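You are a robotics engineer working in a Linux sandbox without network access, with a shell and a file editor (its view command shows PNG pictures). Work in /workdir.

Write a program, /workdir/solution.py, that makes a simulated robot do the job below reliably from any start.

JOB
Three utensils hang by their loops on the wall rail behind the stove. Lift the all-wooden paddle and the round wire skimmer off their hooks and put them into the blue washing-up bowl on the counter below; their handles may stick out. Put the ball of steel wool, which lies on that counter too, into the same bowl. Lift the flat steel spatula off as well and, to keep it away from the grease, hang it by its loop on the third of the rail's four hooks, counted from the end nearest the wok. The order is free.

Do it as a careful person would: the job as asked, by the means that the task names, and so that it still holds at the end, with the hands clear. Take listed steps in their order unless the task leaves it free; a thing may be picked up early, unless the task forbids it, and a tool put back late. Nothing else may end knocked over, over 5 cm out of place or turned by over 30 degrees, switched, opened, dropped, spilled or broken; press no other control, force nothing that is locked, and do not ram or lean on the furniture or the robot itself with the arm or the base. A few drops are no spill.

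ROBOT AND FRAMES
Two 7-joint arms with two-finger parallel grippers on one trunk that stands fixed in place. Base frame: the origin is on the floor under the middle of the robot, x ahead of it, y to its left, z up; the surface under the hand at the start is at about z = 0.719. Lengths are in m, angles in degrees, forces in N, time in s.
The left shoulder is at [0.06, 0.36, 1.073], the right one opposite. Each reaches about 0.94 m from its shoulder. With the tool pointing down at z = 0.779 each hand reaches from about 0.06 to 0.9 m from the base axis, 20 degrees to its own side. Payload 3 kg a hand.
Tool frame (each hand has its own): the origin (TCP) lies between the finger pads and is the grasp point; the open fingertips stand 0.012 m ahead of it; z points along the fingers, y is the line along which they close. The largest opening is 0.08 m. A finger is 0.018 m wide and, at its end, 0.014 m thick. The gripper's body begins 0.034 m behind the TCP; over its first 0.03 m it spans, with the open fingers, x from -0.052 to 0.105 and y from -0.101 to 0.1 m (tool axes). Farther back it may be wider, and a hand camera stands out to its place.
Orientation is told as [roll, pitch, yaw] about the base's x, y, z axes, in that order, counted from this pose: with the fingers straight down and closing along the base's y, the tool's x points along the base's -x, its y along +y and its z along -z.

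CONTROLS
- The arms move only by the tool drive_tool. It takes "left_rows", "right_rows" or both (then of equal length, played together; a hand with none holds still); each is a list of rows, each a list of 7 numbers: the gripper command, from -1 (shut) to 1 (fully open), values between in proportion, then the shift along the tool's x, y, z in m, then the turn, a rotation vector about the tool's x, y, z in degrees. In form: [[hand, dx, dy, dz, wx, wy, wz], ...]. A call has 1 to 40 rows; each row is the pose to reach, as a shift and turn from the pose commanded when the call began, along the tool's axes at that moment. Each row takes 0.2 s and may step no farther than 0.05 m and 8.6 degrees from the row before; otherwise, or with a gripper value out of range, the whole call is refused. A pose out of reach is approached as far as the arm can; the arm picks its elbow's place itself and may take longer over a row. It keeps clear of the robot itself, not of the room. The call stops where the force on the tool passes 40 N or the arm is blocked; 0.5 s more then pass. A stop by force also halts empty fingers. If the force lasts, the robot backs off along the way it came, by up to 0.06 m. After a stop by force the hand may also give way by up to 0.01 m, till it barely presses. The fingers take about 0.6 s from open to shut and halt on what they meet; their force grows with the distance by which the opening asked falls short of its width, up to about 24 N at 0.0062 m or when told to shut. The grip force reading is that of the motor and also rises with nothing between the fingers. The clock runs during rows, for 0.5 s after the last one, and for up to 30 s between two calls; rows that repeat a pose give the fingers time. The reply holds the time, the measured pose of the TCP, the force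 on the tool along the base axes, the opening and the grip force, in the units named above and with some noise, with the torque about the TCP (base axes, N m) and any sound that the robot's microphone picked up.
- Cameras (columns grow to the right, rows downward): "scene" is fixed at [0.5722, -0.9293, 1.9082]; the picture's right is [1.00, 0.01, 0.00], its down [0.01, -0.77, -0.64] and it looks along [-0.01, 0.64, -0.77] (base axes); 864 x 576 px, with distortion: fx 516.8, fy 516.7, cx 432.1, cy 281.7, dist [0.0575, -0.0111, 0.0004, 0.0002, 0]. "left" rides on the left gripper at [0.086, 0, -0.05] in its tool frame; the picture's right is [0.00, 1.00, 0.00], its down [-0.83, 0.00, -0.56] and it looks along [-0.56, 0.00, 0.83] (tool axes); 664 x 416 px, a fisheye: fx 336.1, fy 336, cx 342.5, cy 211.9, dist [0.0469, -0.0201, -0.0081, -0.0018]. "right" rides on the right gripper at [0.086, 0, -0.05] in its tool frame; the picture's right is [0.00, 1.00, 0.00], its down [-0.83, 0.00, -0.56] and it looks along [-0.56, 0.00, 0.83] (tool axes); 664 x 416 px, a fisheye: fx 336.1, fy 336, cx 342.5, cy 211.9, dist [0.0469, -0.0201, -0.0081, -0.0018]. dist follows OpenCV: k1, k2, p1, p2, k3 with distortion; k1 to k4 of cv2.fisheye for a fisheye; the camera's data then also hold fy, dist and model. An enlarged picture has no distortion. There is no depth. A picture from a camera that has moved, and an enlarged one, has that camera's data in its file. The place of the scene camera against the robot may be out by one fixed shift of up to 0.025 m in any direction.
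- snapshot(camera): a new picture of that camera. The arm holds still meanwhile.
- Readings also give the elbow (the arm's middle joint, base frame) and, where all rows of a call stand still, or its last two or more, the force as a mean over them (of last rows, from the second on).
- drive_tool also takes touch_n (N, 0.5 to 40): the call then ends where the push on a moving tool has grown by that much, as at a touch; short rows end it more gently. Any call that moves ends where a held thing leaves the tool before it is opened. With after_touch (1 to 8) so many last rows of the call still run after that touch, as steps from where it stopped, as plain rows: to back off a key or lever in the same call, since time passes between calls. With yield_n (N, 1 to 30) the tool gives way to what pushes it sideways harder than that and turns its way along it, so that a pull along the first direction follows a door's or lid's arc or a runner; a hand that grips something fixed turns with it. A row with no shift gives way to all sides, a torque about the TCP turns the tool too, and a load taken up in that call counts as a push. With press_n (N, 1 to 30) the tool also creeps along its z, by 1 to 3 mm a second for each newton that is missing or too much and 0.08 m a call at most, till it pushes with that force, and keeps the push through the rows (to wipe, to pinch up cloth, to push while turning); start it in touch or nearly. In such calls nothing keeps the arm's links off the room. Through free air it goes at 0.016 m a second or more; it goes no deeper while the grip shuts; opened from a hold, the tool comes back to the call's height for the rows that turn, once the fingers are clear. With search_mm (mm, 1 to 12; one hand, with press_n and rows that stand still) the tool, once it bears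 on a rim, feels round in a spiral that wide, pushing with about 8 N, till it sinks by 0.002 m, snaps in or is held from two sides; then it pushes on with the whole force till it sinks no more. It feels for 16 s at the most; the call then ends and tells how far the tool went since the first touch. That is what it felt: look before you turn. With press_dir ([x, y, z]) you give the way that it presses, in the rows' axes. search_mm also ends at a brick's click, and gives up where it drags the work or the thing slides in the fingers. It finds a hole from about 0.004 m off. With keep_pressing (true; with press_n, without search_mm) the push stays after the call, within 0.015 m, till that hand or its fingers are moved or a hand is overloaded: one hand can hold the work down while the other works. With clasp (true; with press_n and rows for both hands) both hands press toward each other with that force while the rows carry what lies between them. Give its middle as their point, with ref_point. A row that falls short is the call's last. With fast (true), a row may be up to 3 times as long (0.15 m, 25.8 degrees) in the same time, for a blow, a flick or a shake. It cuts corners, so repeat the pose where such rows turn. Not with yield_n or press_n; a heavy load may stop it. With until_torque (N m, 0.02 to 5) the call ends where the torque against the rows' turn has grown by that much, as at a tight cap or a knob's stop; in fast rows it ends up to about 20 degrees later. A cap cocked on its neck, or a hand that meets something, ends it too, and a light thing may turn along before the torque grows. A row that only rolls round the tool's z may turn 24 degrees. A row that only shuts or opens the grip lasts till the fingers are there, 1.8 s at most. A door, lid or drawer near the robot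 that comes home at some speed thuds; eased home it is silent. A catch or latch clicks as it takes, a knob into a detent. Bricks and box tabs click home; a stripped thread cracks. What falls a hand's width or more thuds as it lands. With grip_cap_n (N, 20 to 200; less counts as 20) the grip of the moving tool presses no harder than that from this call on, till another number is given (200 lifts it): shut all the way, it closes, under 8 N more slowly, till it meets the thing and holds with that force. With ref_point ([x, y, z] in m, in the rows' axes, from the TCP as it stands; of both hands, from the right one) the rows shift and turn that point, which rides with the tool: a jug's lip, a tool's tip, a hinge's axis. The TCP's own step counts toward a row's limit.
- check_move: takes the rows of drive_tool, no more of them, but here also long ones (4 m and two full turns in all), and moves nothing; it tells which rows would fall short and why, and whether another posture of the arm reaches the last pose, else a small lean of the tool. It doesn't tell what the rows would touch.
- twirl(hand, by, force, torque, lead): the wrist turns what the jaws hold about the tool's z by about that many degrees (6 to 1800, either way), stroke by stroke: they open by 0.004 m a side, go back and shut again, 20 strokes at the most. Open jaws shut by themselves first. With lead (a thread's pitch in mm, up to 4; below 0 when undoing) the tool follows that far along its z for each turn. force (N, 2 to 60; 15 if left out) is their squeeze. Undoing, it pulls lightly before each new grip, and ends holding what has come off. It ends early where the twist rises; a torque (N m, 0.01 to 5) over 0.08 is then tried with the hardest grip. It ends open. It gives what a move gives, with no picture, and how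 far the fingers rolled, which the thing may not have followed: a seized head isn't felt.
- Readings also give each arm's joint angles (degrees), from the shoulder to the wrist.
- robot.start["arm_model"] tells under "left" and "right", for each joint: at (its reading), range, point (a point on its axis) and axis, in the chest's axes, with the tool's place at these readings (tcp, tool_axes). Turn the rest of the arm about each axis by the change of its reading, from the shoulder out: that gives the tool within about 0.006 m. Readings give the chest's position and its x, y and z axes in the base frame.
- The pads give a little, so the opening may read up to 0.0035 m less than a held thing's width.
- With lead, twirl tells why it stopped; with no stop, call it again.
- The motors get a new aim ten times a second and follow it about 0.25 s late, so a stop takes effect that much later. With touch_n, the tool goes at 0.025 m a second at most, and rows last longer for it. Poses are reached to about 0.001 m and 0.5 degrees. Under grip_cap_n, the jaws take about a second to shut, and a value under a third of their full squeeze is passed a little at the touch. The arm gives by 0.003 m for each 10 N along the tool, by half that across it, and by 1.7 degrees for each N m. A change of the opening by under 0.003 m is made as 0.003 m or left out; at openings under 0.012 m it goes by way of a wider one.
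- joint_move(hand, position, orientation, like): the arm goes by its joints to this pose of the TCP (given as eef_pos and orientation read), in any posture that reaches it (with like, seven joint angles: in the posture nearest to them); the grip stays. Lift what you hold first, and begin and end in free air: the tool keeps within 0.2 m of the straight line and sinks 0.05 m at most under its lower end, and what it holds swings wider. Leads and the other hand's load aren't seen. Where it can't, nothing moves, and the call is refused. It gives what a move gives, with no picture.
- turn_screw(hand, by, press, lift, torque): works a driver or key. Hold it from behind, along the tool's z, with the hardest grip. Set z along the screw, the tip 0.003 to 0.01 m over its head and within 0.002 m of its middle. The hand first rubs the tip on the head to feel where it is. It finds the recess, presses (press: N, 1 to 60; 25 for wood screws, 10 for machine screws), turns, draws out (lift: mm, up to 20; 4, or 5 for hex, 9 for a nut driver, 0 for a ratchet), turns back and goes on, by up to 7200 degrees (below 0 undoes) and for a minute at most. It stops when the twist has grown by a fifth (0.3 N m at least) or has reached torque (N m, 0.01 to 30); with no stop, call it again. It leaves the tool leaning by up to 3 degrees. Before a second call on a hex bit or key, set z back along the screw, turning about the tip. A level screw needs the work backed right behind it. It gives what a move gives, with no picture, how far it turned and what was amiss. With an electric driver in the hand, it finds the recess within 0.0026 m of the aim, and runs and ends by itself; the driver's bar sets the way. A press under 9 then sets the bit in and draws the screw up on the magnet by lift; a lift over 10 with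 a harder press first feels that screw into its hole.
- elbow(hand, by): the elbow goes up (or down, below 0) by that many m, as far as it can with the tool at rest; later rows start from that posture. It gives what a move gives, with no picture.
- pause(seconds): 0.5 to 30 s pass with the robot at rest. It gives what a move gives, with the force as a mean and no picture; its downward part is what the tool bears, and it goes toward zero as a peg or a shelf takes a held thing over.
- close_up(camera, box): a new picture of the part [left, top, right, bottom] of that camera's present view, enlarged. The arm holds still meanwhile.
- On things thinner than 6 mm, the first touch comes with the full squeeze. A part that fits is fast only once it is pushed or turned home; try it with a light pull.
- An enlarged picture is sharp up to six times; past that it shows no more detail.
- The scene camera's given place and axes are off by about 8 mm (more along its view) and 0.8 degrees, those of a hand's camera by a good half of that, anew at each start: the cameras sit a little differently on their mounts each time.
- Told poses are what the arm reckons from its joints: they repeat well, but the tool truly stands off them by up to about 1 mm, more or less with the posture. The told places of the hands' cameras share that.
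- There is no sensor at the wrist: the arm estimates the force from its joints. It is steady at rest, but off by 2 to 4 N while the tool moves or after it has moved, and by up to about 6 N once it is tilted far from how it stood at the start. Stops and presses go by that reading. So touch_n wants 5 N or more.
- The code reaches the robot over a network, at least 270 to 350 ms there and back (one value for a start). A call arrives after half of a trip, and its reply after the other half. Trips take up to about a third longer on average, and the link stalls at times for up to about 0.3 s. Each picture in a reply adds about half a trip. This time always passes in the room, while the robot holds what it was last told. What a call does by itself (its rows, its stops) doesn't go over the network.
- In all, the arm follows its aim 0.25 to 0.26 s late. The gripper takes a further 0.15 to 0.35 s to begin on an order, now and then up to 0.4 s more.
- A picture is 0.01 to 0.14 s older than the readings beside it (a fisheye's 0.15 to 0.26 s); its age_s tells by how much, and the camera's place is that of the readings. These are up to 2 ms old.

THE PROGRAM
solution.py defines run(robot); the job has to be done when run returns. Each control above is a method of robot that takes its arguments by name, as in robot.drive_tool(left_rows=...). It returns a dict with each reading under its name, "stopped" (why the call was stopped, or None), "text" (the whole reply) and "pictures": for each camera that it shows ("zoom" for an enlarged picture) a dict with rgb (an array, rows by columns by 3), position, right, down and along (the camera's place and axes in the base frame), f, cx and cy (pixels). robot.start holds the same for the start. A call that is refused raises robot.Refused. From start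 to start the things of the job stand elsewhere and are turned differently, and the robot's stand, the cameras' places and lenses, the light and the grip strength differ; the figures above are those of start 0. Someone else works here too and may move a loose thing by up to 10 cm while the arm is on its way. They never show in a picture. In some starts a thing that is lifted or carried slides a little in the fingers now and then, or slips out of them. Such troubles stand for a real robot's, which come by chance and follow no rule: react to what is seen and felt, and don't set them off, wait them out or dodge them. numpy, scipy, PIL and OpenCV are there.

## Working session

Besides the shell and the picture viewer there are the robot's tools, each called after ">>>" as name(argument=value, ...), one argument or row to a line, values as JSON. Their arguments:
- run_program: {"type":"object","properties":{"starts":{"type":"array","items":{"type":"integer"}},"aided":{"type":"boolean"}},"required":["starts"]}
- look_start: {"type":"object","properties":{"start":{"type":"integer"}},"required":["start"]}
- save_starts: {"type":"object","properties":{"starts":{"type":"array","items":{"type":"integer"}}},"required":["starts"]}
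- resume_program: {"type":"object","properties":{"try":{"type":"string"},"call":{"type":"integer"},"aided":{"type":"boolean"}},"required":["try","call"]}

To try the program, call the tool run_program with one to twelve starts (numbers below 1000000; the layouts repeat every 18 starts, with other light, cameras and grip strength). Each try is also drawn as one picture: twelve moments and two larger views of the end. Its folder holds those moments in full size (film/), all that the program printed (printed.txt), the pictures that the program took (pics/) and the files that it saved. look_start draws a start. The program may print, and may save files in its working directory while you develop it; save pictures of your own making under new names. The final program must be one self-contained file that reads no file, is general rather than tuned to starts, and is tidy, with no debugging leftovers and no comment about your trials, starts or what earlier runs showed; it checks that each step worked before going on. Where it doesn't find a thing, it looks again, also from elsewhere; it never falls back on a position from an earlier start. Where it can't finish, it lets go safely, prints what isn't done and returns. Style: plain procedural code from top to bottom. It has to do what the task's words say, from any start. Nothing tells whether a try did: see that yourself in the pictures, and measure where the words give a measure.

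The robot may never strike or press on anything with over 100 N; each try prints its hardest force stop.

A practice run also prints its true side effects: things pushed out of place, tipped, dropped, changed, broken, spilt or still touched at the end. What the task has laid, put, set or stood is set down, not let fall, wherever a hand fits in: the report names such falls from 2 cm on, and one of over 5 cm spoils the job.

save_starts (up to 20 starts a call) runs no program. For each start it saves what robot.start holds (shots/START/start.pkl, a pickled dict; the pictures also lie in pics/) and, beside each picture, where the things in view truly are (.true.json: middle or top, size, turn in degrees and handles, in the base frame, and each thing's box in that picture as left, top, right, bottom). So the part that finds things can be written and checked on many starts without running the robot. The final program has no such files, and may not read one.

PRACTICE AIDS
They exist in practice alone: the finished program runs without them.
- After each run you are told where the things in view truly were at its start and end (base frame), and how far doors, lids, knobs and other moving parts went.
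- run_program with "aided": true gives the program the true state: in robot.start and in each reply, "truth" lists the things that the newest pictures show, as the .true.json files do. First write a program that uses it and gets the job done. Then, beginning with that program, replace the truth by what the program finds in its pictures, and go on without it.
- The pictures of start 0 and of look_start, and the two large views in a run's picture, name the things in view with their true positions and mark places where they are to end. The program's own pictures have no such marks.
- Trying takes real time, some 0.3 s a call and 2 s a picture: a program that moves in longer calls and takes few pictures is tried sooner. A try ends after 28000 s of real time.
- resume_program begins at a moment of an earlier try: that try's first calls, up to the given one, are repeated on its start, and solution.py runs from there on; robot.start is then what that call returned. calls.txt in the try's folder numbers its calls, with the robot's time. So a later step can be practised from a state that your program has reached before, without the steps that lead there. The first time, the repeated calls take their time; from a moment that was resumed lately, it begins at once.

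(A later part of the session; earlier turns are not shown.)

>>> run_program(
  starts=[300,301,302,303,304,305,306,307,308,309,310,311],
  aided=false,
)

```text
start 300: the program ran to its end; ended at 321 s after 169 calls; force stops 0; side effects: none; picture: runs/036_start300/film.png
truly, at the start (base frame, m): wooden rice paddle middle [0.908, -0.37, 1.222], turned -90.0 degrees; washing up bowl middle [0.641, -0.406, 0.794], turned 105.0 degrees; noodle skimmer middle [0.909, -0.24, 1.21], turned -90.0 degrees; steel scourer middle [0.396, -0.116, 0.737], turned -11.0 degrees; wok spatula middle [0.908, -0.11, 1.217], turned -90.0 degrees; utensil peg three top [0.908, -0.37, 1.383], turned -90.0 degrees
truly, at the end (base frame, m): wooden rice paddle middle [0.687, -0.435, 0.815], turned -71.0 degrees; washing up bowl middle [0.641, -0.406, 0.794], turned 105.0 degrees; noodle skimmer middle [0.676, -0.354, 0.818], turned -78.0 degrees; steel scourer middle [0.671, -0.394, 0.741], turned -2.0 degrees; wok spatula middle [0.909, -0.37, 1.217], turned -90.0 degrees; utensil peg three top [0.908, -0.37, 1.383], turned -90.0 degrees
truly, parts that move: extractor fan switch turns from -10 (shut) to 10 (open) degrees: -10 at the start, -10 to -10 on the way, -10 at the end; right ring knob turns from 0 (shut) to 160 (open) degrees: -0 at the start, -0 to -0 on the way, -0 at the end; stove cupboard right door turns from 0 (shut) to 105 (open) degrees: 0 at the start, 0 to 0 on the way, 0 at the end
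The steel wool is in the bowl.
The paddle is in the bowl.
The skimmer is in the bowl.
The spatula is on the third hook.

start 301: the program ran to its end; ended at 309 s after 153 calls; force stops 0; side effects: none; picture: runs/036_start301/film.png
truly, at the start (base frame, m): wooden rice paddle middle [0.908, -0.42, 1.222], turned -90.0 degrees; washing up bowl middle [0.653, -0.426, 0.794], turned 106.0 degrees; noodle skimmer middle [0.909, -0.29, 1.21], turned -90.0 degrees; steel scourer middle [0.36, -0.27, 0.737], turned 0.0 degrees; wok spatula middle [0.908, -0.16, 1.217], turned -90.0 degrees; utensil peg three top [0.908, -0.42, 1.383], turned -90.0 degrees
truly, at the end (base frame, m): wooden rice paddle middle [0.698, -0.459, 0.814], turned -71.0 degrees; washing up bowl middle [0.653, -0.426, 0.794], turned 106.0 degrees; noodle skimmer middle [0.676, -0.381, 0.813], turned -77.0 degrees; steel scourer middle [0.686, -0.417, 0.741], turned 16.0 degrees; wok spatula middle [0.909, -0.42, 1.217], turned -90.0 degrees; utensil peg three top [0.908, -0.42, 1.383], turned -90.0 degrees
truly, parts that move: extractor fan switch turns from -10 (shut) to 10 (open) degrees: -10 at the start, -10 to -10 on the way, -10 at the end; right ring knob turns from 0 (shut) to 160 (open) degrees: -0 at the start, -0 to -0 on the way, -0 at the end; stove cupboard right door turns from 0 (shut) to 105 (open) degrees: 0 at the start, 0 to 0 on the way, 0 at the end
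The steel wool is in the bowl.
The paddle is in the bowl.
The skimmer is in the bowl.
The spatula is on the third hook.

start 302: the program ran to its end; ended at 315 s after 156 calls; force stops 0; side effects: none; picture: runs/036_start302/film.png
truly, at the start (base frame, m): wooden rice paddle middle [0.958, -0.42, 1.222], turned -90.0 degrees; washing up bowl middle [0.718, -0.422, 0.794], turned -84.0 degrees; noodle skimmer middle [0.959, -0.29, 1.21], turned -90.0 degrees; steel scourer middle [0.43, -0.455, 0.737], turned -6.0 degrees; wok spatula middle [0.958, -0.16, 1.217], turned -90.0 degrees; utensil peg three top [0.958, -0.42, 1.383], turned -90.0 degrees
truly, at the end (base frame, m): wooden rice paddle middle [0.759, -0.458, 0.815], turned -81.0 degrees; washing up bowl middle [0.718, -0.422, 0.794], turned -84.0 degrees; noodle skimmer middle [0.748, -0.379, 0.813], turned -88.0 degrees; steel scourer middle [0.75, -0.419, 0.741], turned 0.0 degrees; wok spatula middle [0.958, -0.42, 1.217], turned -90.0 degrees; utensil peg three top [0.958, -0.42, 1.383], turned -90.0 degrees
truly, parts that move: extractor fan switch turns from -10 (shut) to 10 (open) degrees: -10 at the start, -10 to -10 on the way, -10 at the end; right ring knob turns from 0 (shut) to 160 (open) degrees: -0 at the start, -0 to -0 on the way, -0 at the end; stove cupboard right door turns from 0 (shut) to 105 (open) degrees: 0 at the start, 0 to 0 on the way, 0 at the end
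The steel wool is in the bowl.
The paddle is in the bowl.
The skimmer is in the bowl.
The spatula is on the third hook.

start 303: the program ran to its end; ended at 298 s after 152 calls; force stops 0; side effects: none; picture: runs/036_start303/film.png
truly, at the start (base frame, m): wooden rice paddle middle [0.858, -0.42, 1.222], turned -90.0 degrees; washing up bowl middle [0.54, -0.472, 0.794], turned -89.0 degrees; noodle skimmer middle [0.859, -0.29, 1.21], turned -90.0 degrees; steel scourer middle [0.319, -0.178, 0.737], turned -124.0 degrees; wok spatula middle [0.858, -0.16, 1.217], turned -90.0 degrees; utensil peg three top [0.858, -0.42, 1.383], turned -90.0 degrees
truly, at the end (base frame, m): wooden rice paddle middle [0.566, -0.511, 0.811], turned -85.0 degrees; washing up bowl middle [0.54, -0.472, 0.794], turned -89.0 degrees; noodle skimmer middle [0.573, -0.431, 0.813], turned -91.0 degrees; steel scourer middle [0.571, -0.47, 0.741], turned -122.0 degrees; wok spatula middle [0.858, -0.418, 1.217], turned -90.0 degrees; utensil peg three top [0.858, -0.42, 1.383], turned -90.0 degrees; sticky rice pot middle [0.58, -0.055, 0.943], turned 0.0 degrees
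truly, parts that move: extractor fan switch turns from -10 (shut) to 10 (open) degrees: -10 at the start, -10 to -10 on the way, -10 at the end; right ring knob turns from 0 (shut) to 160 (open) degrees: -0 at the start, -0 to -0 on the way, -0 at the end; stove cupboard right door turns from 0 (shut) to 105 (open) degrees: 0 at the start, 0 to 0 on the way, 0 at the end
The steel wool is in the bowl.
The paddle is in the bowl.
The skimmer is in the bowl.
The spatula is on the third hook.

start 304: the program ran to its end; ended at 305 s after 153 calls; force stops 0; side effects: none; picture: runs/036_start304/film.png
truly, at the start (base frame, m): wooden rice paddle middle [0.908, -0.37, 1.222], turned -90.0 degrees; washing up bowl middle [0.664, -0.331, 0.794], turned 174.0 degrees; noodle skimmer middle [0.909, -0.24, 1.21], turned -90.0 degrees; steel scourer middle [0.376, -0.338, 0.737], turned -96.0 degrees; wok spatula middle [0.908, -0.11, 1.217], turned -90.0 degrees; utensil peg three top [0.908, -0.37, 1.383], turned -90.0 degrees
truly, at the end (base frame, m): wooden rice paddle middle [0.681, -0.374, 0.801], turned -94.0 degrees; washing up bowl middle [0.664, -0.331, 0.794], turned 174.0 degrees; noodle skimmer middle [0.7, -0.295, 0.807], turned -99.0 degrees; steel scourer middle [0.696, -0.334, 0.741], turned -109.0 degrees; wok spatula middle [0.91, -0.37, 1.217], turned -90.0 degrees; utensil peg three top [0.908, -0.37, 1.383], turned -90.0 degrees
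truly, parts that move: extractor fan switch turns from -10 (shut) to 10 (open) degrees: -10 at the start, -10 to -10 on the way, -10 at the end; right ring knob turns from 0 (shut) to 160 (open) degrees: -0 at the start, -0 to -0 on the way, -0 at the end; stove cupboard right door turns from 0 (shut) to 105 (open) degrees: 0 at the start, 0 to 0 on the way, 0 at the end
The steel wool is in the bowl.
The paddle is in the bowl.
The skimmer is in the bowl.
The spatula is on the third hook.

start 305: the program ran to its end; ended at 292 s after 150 calls; force stops 0; side effects: none; picture: runs/036_start305/film.png
truly, at the start (base frame, m): wooden rice paddle middle [0.908, -0.37, 1.222], turned -90.0 degrees; washing up bowl middle [0.692, -0.382, 0.794], turned 96.0 degrees; noodle skimmer middle [0.909, -0.24, 1.21], turned -90.0 degrees; steel scourer middle [0.428, -0.31, 0.737], turned -94.0 degrees; wok spatula middle [0.908, -0.11, 1.217], turned -90.0 degrees; utensil peg three top [0.908, -0.37, 1.383], turned -90.0 degrees
truly, at the end (base frame, m): wooden rice paddle middle [0.732, -0.418, 0.814], turned -80.0 degrees; washing up bowl middle [0.692, -0.382, 0.794], turned 96.0 degrees; noodle skimmer middle [0.733, -0.337, 0.817], turned -86.0 degrees; steel scourer middle [0.724, -0.376, 0.741], turned -89.0 degrees; wok spatula middle [0.91, -0.369, 1.217], turned -90.0 degrees; utensil peg three top [0.908, -0.37, 1.383], turned -90.0 degrees
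truly, parts that move: extractor fan switch turns from -10 (shut) to 10 (open) degrees: -10 at the start, -10 to -10 on the way, -10 at the end; right ring knob turns from 0 (shut) to 160 (open) degrees: -0 at the start, -0 to -0 on the way, -0 at the end; stove cupboard right door turns from 0 (shut) to 105 (open) degrees: 0 at the start, 0 to 0 on the way, 0 at the end
The steel wool is in the bowl.
The paddle is in the bowl.
The skimmer is in the bowl.
The spatula is on the third hook.

start 306: the program ran to its end; ended at 292 s after 153 calls; force stops 0; side effects: none; picture: runs/036_start306/film.png
truly, at the start (base frame, m): wooden rice paddle middle [0.858, -0.42, 1.222], turned -90.0 degrees; washing up bowl middle [0.637, -0.428, 0.794], turned -91.0 degrees; noodle skimmer middle [0.859, -0.29, 1.21], turned -90.0 degrees; steel scourer middle [0.342, -0.567, 0.737], turned -148.0 degrees; wok spatula middle [0.858, -0.16, 1.217], turned -90.0 degrees; utensil peg three top [0.858, -0.42, 1.383], turned -90.0 degrees
truly, at the end (base frame, m): wooden rice paddle middle [0.674, -0.471, 0.815], turned -88.0 degrees; washing up bowl middle [0.637, -0.428, 0.794], turned -91.0 degrees; noodle skimmer middle [0.672, -0.39, 0.813], turned -94.0 degrees; steel scourer middle [0.67, -0.427, 0.741], turned -148.0 degrees; wok spatula middle [0.857, -0.419, 1.217], turned -90.0 degrees; utensil peg three top [0.858, -0.42, 1.383], turned -90.0 degrees; sticky rice pot middle [0.58, -0.055, 0.943], turned 0.0 degrees
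truly, parts that move: extractor fan switch turns from -10 (shut) to 10 (open) degrees: -10 at the start, -10 to -10 on the way, -10 at the end; right ring knob turns from 0 (shut) to 160 (open) degrees: -0 at the start, -0 to -0 on the way, -0 at the end
The steel wool is in the bowl.
The paddle is in the bowl.
The skimmer is in the bowl.
The spatula is on the third hook.

start 307: the program ran to its end; ended at 300 s after 152 calls; force stops 0; side effects: none; picture: runs/036_start307/film.png
truly, at the start (base frame, m): wooden rice paddle middle [0.958, -0.42, 1.222], turned -90.0 degrees; washing up bowl middle [0.695, -0.44, 0.794], turned -116.0 degrees; noodle skimmer middle [0.959, -0.29, 1.21], turned -90.0 degrees; steel scourer middle [0.413, -0.401, 0.737], turned -12.0 degrees; wok spatula middle [0.958, -0.16, 1.217], turned -90.0 degrees; utensil peg three top [0.958, -0.42, 1.383], turned -90.0 degrees
truly, at the end (base frame, m): wooden rice paddle middle [0.698, -0.49, 0.811], turned -114.0 degrees; washing up bowl middle [0.695, -0.44, 0.794], turned -116.0 degrees; noodle skimmer middle [0.742, -0.422, 0.813], turned -120.0 degrees; steel scourer middle [0.723, -0.458, 0.741], turned -41.0 degrees; wok spatula middle [0.958, -0.419, 1.217], turned -90.0 degrees; utensil peg three top [0.958, -0.42, 1.383], turned -90.0 degrees
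truly, parts that move: extractor fan switch turns from -10 (shut) to 10 (open) degrees: -10 at the start, -10 to -10 on the way, -10 at the end; right ring knob turns from 0 (shut) to 160 (open) degrees: -0 at the start, -0 to -0 on the way, -0 at the end; stove cupboard right door turns from 0 (shut) to 105 (open) degrees: 0 at the start, 0 to 0 on the way, 0 at the end
The steel wool is in the bowl.
The paddle is in the bowl.
The skimmer is in the bowl.
The spatula is on the third hook.

start 308: the program ran to its end; ended at 315 s after 154 calls; force stops 0; side effects: none; picture: runs/036_start308/film.png
truly, at the start (base frame, m): wooden rice paddle middle [0.908, -0.37, 1.222], turned -90.0 degrees; washing up bowl middle [0.657, -0.432, 0.794], turned -10.0 degrees; noodle skimmer middle [0.909, -0.24, 1.21], turned -90.0 degrees; steel scourer middle [0.374, -0.002, 0.737], turned 42.0 degrees; wok spatula middle [0.908, -0.11, 1.217], turned -90.0 degrees; utensil peg three top [0.908, -0.37, 1.383], turned -90.0 degrees
truly, at the end (base frame, m): wooden rice paddle middle [0.669, -0.475, 0.801], turned -98.0 degrees; washing up bowl middle [0.657, -0.432, 0.794], turned -10.0 degrees; noodle skimmer middle [0.692, -0.395, 0.806], turned -104.0 degrees; steel scourer middle [0.675, -0.438, 0.741], turned 48.0 degrees; wok spatula middle [0.909, -0.37, 1.217], turned -90.0 degrees; utensil peg three top [0.908, -0.37, 1.383], turned -90.0 degrees
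truly, parts that move: extractor fan switch turns from -10 (shut) to 10 (open) degrees: -10 at the start, -10 to -10 on the way, -10 at the end; right ring knob turns from 0 (shut) to 160 (open) degrees: -0 at the start, -0 to -0 on the way, -0 at the end; left ring knob turns from 0 (shut) to 160 (open) degrees: -0 at the start, -0 to -0 on the way, -0 at the end; stove cupboard right door turns from 0 (shut) to 105 (open) degrees: 0 at the start, 0 to 0 on the way, 0 at the end; stove cupboard left door turns from 0 (shut) to 105 (open) degrees: 0 at the start, 0 to 0 on the way, 0 at the end
The steel wool is in the bowl.
The paddle is in the bowl.
The skimmer is in the bowl.
The spatula is on the third hook.

start 309: the program ran to its end; ended at 305 s after 152 calls; force stops 0; side effects: none; picture: runs/036_start309/film.png
truly, at the start (base frame, m): wooden rice paddle middle [0.958, -0.42, 1.222], turned -90.0 degrees; washing up bowl middle [0.67, -0.361, 0.794], turned 0.0 degrees; noodle skimmer middle [0.959, -0.29, 1.21], turned -90.0 degrees; steel scourer middle [0.437, -0.111, 0.737], turned 17.0 degrees; wok spatula middle [0.958, -0.16, 1.217], turned -90.0 degrees; utensil peg three top [0.958, -0.42, 1.383], turned -90.0 degrees
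truly, at the end (base frame, m): wooden rice paddle middle [0.693, -0.405, 0.801], turned -87.0 degrees; washing up bowl middle [0.67, -0.361, 0.794], turned 0.0 degrees; noodle skimmer middle [0.702, -0.322, 0.807], turned -93.0 degrees; steel scourer middle [0.697, -0.362, 0.741], turned 1.0 degrees; wok spatula middle [0.956, -0.42, 1.217], turned -90.0 degrees; utensil peg three top [0.958, -0.42, 1.383], turned -90.0 degrees
truly, parts that move: extractor fan switch turns from -10 (shut) to 10 (open) degrees: -10 at the start, -10 to -10 on the way, -10 at the end; right ring knob turns from 0 (shut) to 160 (open) degrees: -0 at the start, -0 to -0 on the way, -0 at the end; left ring knob turns from 0 (shut) to 160 (open) degrees: -0 at the start, -0 to -0 on the way, -0 at the end; stove cupboard right door turns from 0 (shut) to 105 (open) degrees: 0 at the start, 0 to 0 on the way, 0 at the end
The steel wool is in the bowl.
The paddle is in the bowl.
The skimmer is in the bowl.
The spatula is on the third hook.

start 310: the program ran to its end; ended at 307 s after 154 calls; force stops 0; side effects: none; picture: runs/036_start310/film.png
truly, at the start (base frame, m): wooden rice paddle middle [0.908, -0.37, 1.222], turned -90.0 degrees; washing up bowl middle [0.637, -0.417, 0.794], turned 99.0 degrees; noodle skimmer middle [0.909, -0.24, 1.21], turned -90.0 degrees; steel scourer middle [0.375, -0.449, 0.737], turned -26.0 degrees; wok spatula middle [0.908, -0.11, 1.217], turned -90.0 degrees; utensil peg three top [0.908, -0.37, 1.383], turned -90.0 degrees
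truly, at the end (base frame, m): wooden rice paddle middle [0.679, -0.451, 0.814], turned -78.0 degrees; washing up bowl middle [0.637, -0.417, 0.794], turned 99.0 degrees; noodle skimmer middle [0.664, -0.373, 0.813], turned -85.0 degrees; steel scourer middle [0.671, -0.411, 0.741], turned -17.0 degrees; wok spatula middle [0.909, -0.37, 1.217], turned -90.0 degrees; utensil peg three top [0.908, -0.37, 1.383], turned -90.0 degrees
truly, parts that move: extractor fan switch turns from -10 (shut) to 10 (open) degrees: -10 at the start, -10 to -10 on the way, -10 at the end; right ring knob turns from 0 (shut) to 160 (open) degrees: -0 at the start, -0 to -0 on the way, -0 at the end
The steel wool is in the bowl.
The paddle is in the bowl.
The skimmer is in the bowl.
The spatula is on the third hook.

start 311: the program ran to its end; ended at 297 s after 153 calls; force stops 0; side effects: none; picture: runs/036_start311/film.png
truly, at the start (base frame, m): wooden rice paddle middle [0.908, -0.37, 1.222], turned -90.0 degrees; washing up bowl middle [0.627, -0.314, 0.794], turned 179.0 degrees; noodle skimmer middle [0.909, -0.24, 1.21], turned -90.0 degrees; steel scourer middle [0.39, -0.15, 0.737], turned -1.0 degrees; wok spatula middle [0.908, -0.11, 1.217], turned -90.0 degrees; utensil peg three top [0.908, -0.37, 1.383], turned -90.0 degrees
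truly, at the end (base frame, m): wooden rice paddle middle [0.645, -0.355, 0.8], turned -88.0 degrees; washing up bowl middle [0.627, -0.314, 0.794], turned 179.0 degrees; noodle skimmer middle [0.657, -0.275, 0.806], turned -94.0 degrees; steel scourer middle [0.656, -0.312, 0.741], turned -9.0 degrees; wok spatula middle [0.908, -0.37, 1.217], turned -90.0 degrees; utensil peg three top [0.908, -0.37, 1.383], turned -90.0 degrees
truly, parts that move: extractor fan switch turns from -10 (shut) to 10 (open) degrees: -10 at the start, -10 to -10 on the way, -10 at the end; right ring knob turns from 0 (shut) to 160 (open) degrees: -0 at the start, -0 to -0 on the way, -0 at the end; stove cupboard right door turns from 0 (shut) to 105 (open) degrees: 0 at the start, 0 to 0 on the way, 0 at the end
The steel wool is in the bowl.
The paddle is in the bowl.
The skimmer is in the bowl.
The spatula is on the third hook.
```

```bash
cd /workdir && cmp solution.py dev/main.py && cmp solution.py runs/036_start300/solution.py && echo same; for d in runs/036_start3*; do echo $d $(wc -l < $d/calls.txt) $(grep -c . $d/printed.txt); done; ls runs/036_start300/film; diff <(awk '{print $4}' runs/036_start300/calls.txt) <(awk '{print $4}' runs/036_start310/calls.txt); sed -n 115,169p runs/036_start300/calls.txt | paste - - - -
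```

```text
same
runs/036_start300 169 4
runs/036_start301 153 4
runs/036_start302 156 4
runs/036_start303 152 4
runs/036_start304 153 4
runs/036_start305 150 4
runs/036_start306 153 4
runs/036_start307 152 4
runs/036_start308 154 4
runs/036_start309 152 4
runs/036_start310 154 4
runs/036_start311 153 4
00_0s.png
01_17s.png
02_38s.png
03_60s.png
04_86s.png
05_112s.png
06_144s.png
07_170s.png
08_201s.png
09_242s.png
10_283s.png
11_321s.png
143,157d142
< close_up
< drive_tool
< drive_tool
< drive_tool
< drive_tool
< drive_tool
< close_up
< drive_tool
< drive_tool
< close_up
< drive_tool
< drive_tool
< drive_tool
< drive_tool
< drive_tool
115 229.5 s snapshot	116 230.9 s drive_tool	117 231.2 s snapshot	118 233.8 s drive_tool
119 234.8 s joint_move	120 236.4 s drive_tool	121 239.0 s drive_tool	122 239.3 s snapshot
123 241.3 s drive_tool	124 241.6 s snapshot	125 245.0 s drive_tool	126 246.0 s drive_tool
127 247.0 s drive_tool	128 248.8 s drive_tool	129 250.2 s drive_tool	130 253.2 s drive_tool
131 255.4 s drive_tool	132 257.8 s drive_tool	133 259.8 s drive_tool	134 260.1 s close_up
135 262.5 s drive_tool	136 264.6 s drive_tool	137 264.9 s close_up	138 267.4 s drive_tool
139 269.3 s drive_tool	140 271.7 s drive_tool	141 274.1 s drive_tool	142 276.7 s drive_tool
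143 277.0 s close_up	144 278.6 s drive_tool	145 281.3 s drive_tool	146 283.5 s drive_tool
147 285.7 s drive_tool	148 287.5 s drive_tool	149 287.8 s close_up	150 290.2 s drive_tool
151 291.2 s drive_tool	152 291.6 s close_up	153 294.1 s drive_tool	154 295.8 s drive_tool
155 298.2 s drive_tool	156 300.4 s drive_tool	157 303.2 s drive_tool	158 305.3 s drive_tool
159 305.6 s close_up	160 307.4 s drive_tool	161 309.0 s drive_tool	162 310.6 s drive_tool
163 310.9 s snapshot	164 314.1 s drive_tool	165 314.4 s snapshot	166 315.8 s drive_tool
167 316.1 s snapshot	168 319.4 s drive_tool	169 321.2 s drive_tool	
```

View /workdir/runs/036_start300/film.png

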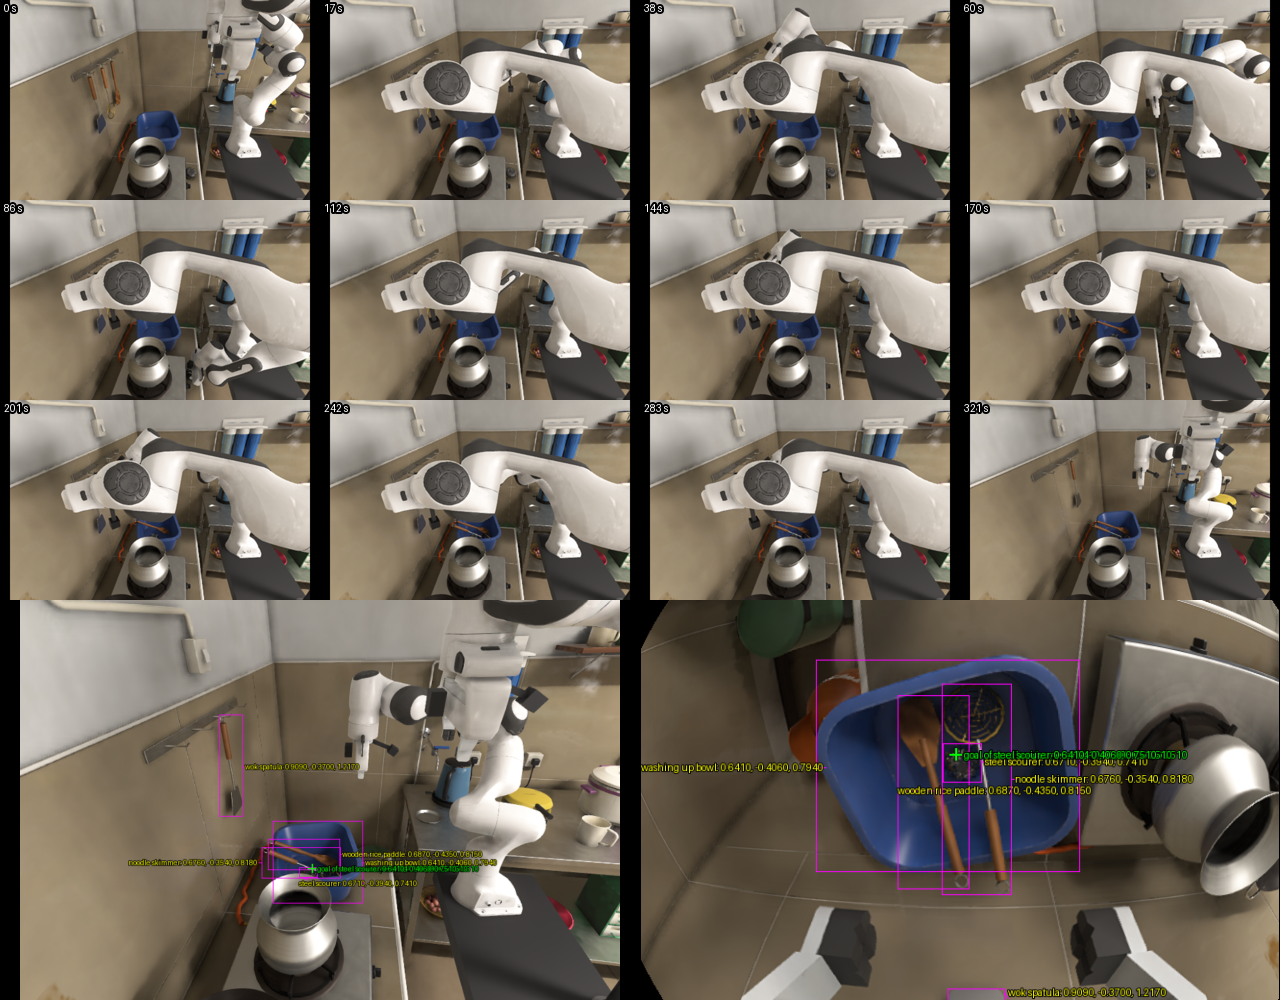

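```bash
cd /workdir && python - <<'EOF'
from PIL import Image, ImageDraw
import glob
ds = sorted(glob.glob('runs/036_start3*'))
W, H = 640, 200
sheet = Image.new('RGB', (2*W, 6*H))
for i, d in enumerate(ds):
    im = Image.open(d + '/film.png').convert('RGB').crop((0, 600, 1280, 1000)).resize((W, H), Image.LANCZOS)
    ImageDraw.Draw(im).text((12, 4), d[-3:], fill='red')
    sheet.paste(im, ((i % 2) * W, (i // 2) * H))
sheet.save('dev/ends_036.png')
EOF
for d in runs/036_start3*; do echo $d close_ups $(grep -c close_up $d/calls.txt) snapshots $(grep -c snapshot $d/calls.txt) drives $(grep -c drive_tool $d/calls.txt) checks $(grep -c check_move $d/calls.txt); done
cat > solution.py <<'EOF'
def run(robot):
    print("\n".join(l for l in robot.start["text"].splitlines() if not l.startswith(("left", "chest"))))
EOF
```

```text
runs/036_start300 close_ups 11 snapshots 31 drives 120 checks 1
runs/036_start301 close_ups 8 snapshots 31 drives 107 checks 1
runs/036_start302 close_ups 8 snapshots 31 drives 110 checks 1
runs/036_start303 close_ups 8 snapshots 31 drives 106 checks 1
runs/036_start304 close_ups 8 snapshots 31 drives 107 checks 1
runs/036_start305 close_ups 8 snapshots 31 drives 104 checks 1
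runs/036_start306 close_ups 8 snapshots 31 drives 107 checks 1
runs/036_start307 close_ups 8 snapshots 31 drives 106 checks 1
runs/036_start308 close_ups 8 snapshots 31 drives 107 checks 1
runs/036_start309 close_ups 8 snapshots 31 drives 106 checks 1
runs/036_start310 close_ups 8 snapshots 31 drives 108 checks 1
runs/036_start311 close_ups 8 snapshots 31 drives 106 checks 1
```

>>> resume_program(
  try="036_start300",
  call=142,
)

```text
start 300: the program ran to its end; ended at 277 s after 0 calls; force stops 0; side effects: wok spatula is still touched; picture: runs/037_start300/film.png
truly, at the start (base frame, m): wooden rice paddle middle [0.908, -0.37, 1.222], turned -90.0 degrees; washing up bowl middle [0.641, -0.406, 0.794], turned 105.0 degrees; noodle skimmer middle [0.909, -0.24, 1.21], turned -90.0 degrees; steel scourer middle [0.396, -0.116, 0.737], turned -11.0 degrees; wok spatula middle [0.908, -0.11, 1.217], turned -90.0 degrees; utensil peg three top [0.908, -0.37, 1.383], turned -90.0 degrees
truly, at the end (base frame, m): wooden rice paddle middle [0.687, -0.435, 0.815], turned -71.0 degrees; washing up bowl middle [0.641, -0.406, 0.794], turned 105.0 degrees; noodle skimmer middle [0.676, -0.354, 0.818], turned -78.0 degrees; steel scourer middle [0.671, -0.394, 0.741], turned -2.0 degrees; wok spatula middle [0.886, -0.371, 1.218], turned -90.0 degrees; utensil peg three top [0.908, -0.37, 1.383], turned -90.0 degrees; extractor fan switch middle [0.909, -0.34, 1.55], turned to -10.0 degrees (shut -10.0, open 10.0)
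truly, parts that move: extractor fan switch turns from -10 (shut) to 10 (open) degrees: -10 at the start, -10 to -10 on the way, -10 at the end; right ring knob turns from 0 (shut) to 160 (open) degrees: -0 at the start, -0 to -0 on the way, -0 at the end; stove cupboard right door turns from 0 (shut) to 105 (open) degrees: 0 at the start, 0 to 0 on the way, 0 at the end
t: 276.7
right_eef_pos: [0.8907, -0.372, 1.2863]
right_orientation: [3.1, -74.9, 5.0]
right_ft_force: [0.2, -1.0, 1.7]
right_torque: [-0.25, -0.12, 0.53]
right_finger_gap: 0.0182
right_finger_force: 36.4
right_joint angles: [-50.8, 59.1, 80.7, 73.4, -94.3, 19.9, 38.8]
right_elbow: [0.299, -0.5239, 1.224]
right joints allow a turn about the tool's z of: [80.0, -250.0]
stopped in row 9 (right hand): the force on the tool changed by as much as was asked; the commanded pose now lies on the row's line, as far along as the tool got
```

```bash
cd /workdir && cp dev/main.py solution.py && cmp solution.py runs/036_start311/solution.py && echo "solution.py restored"
```

```text
solution.py restored
```

View /workdir/dev/ends_036.png

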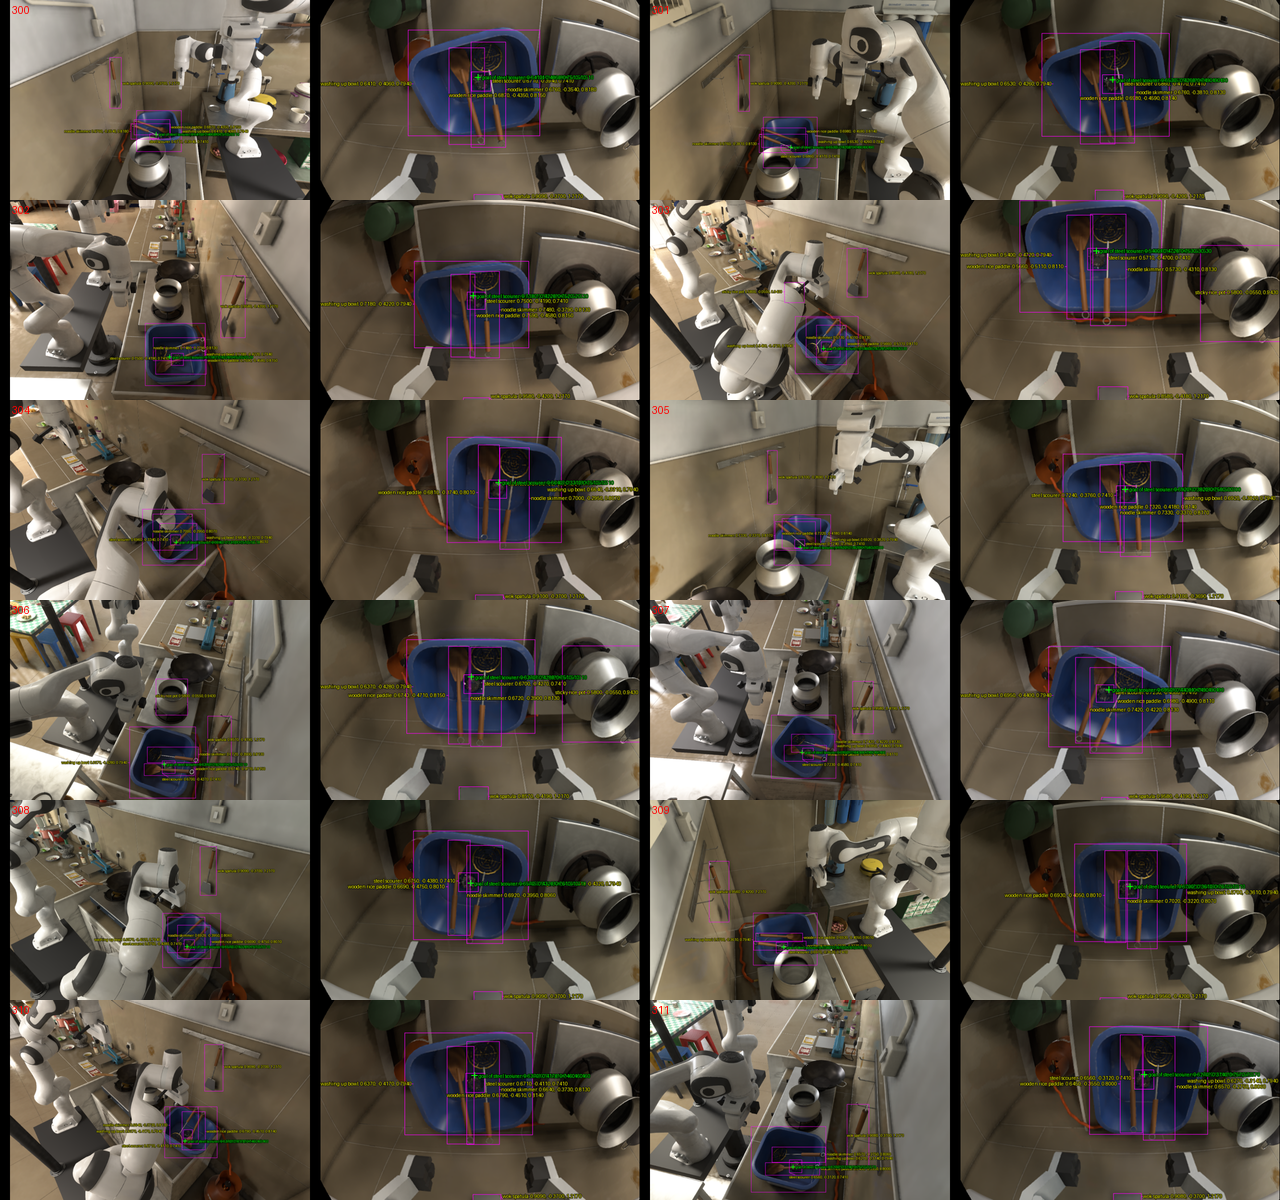

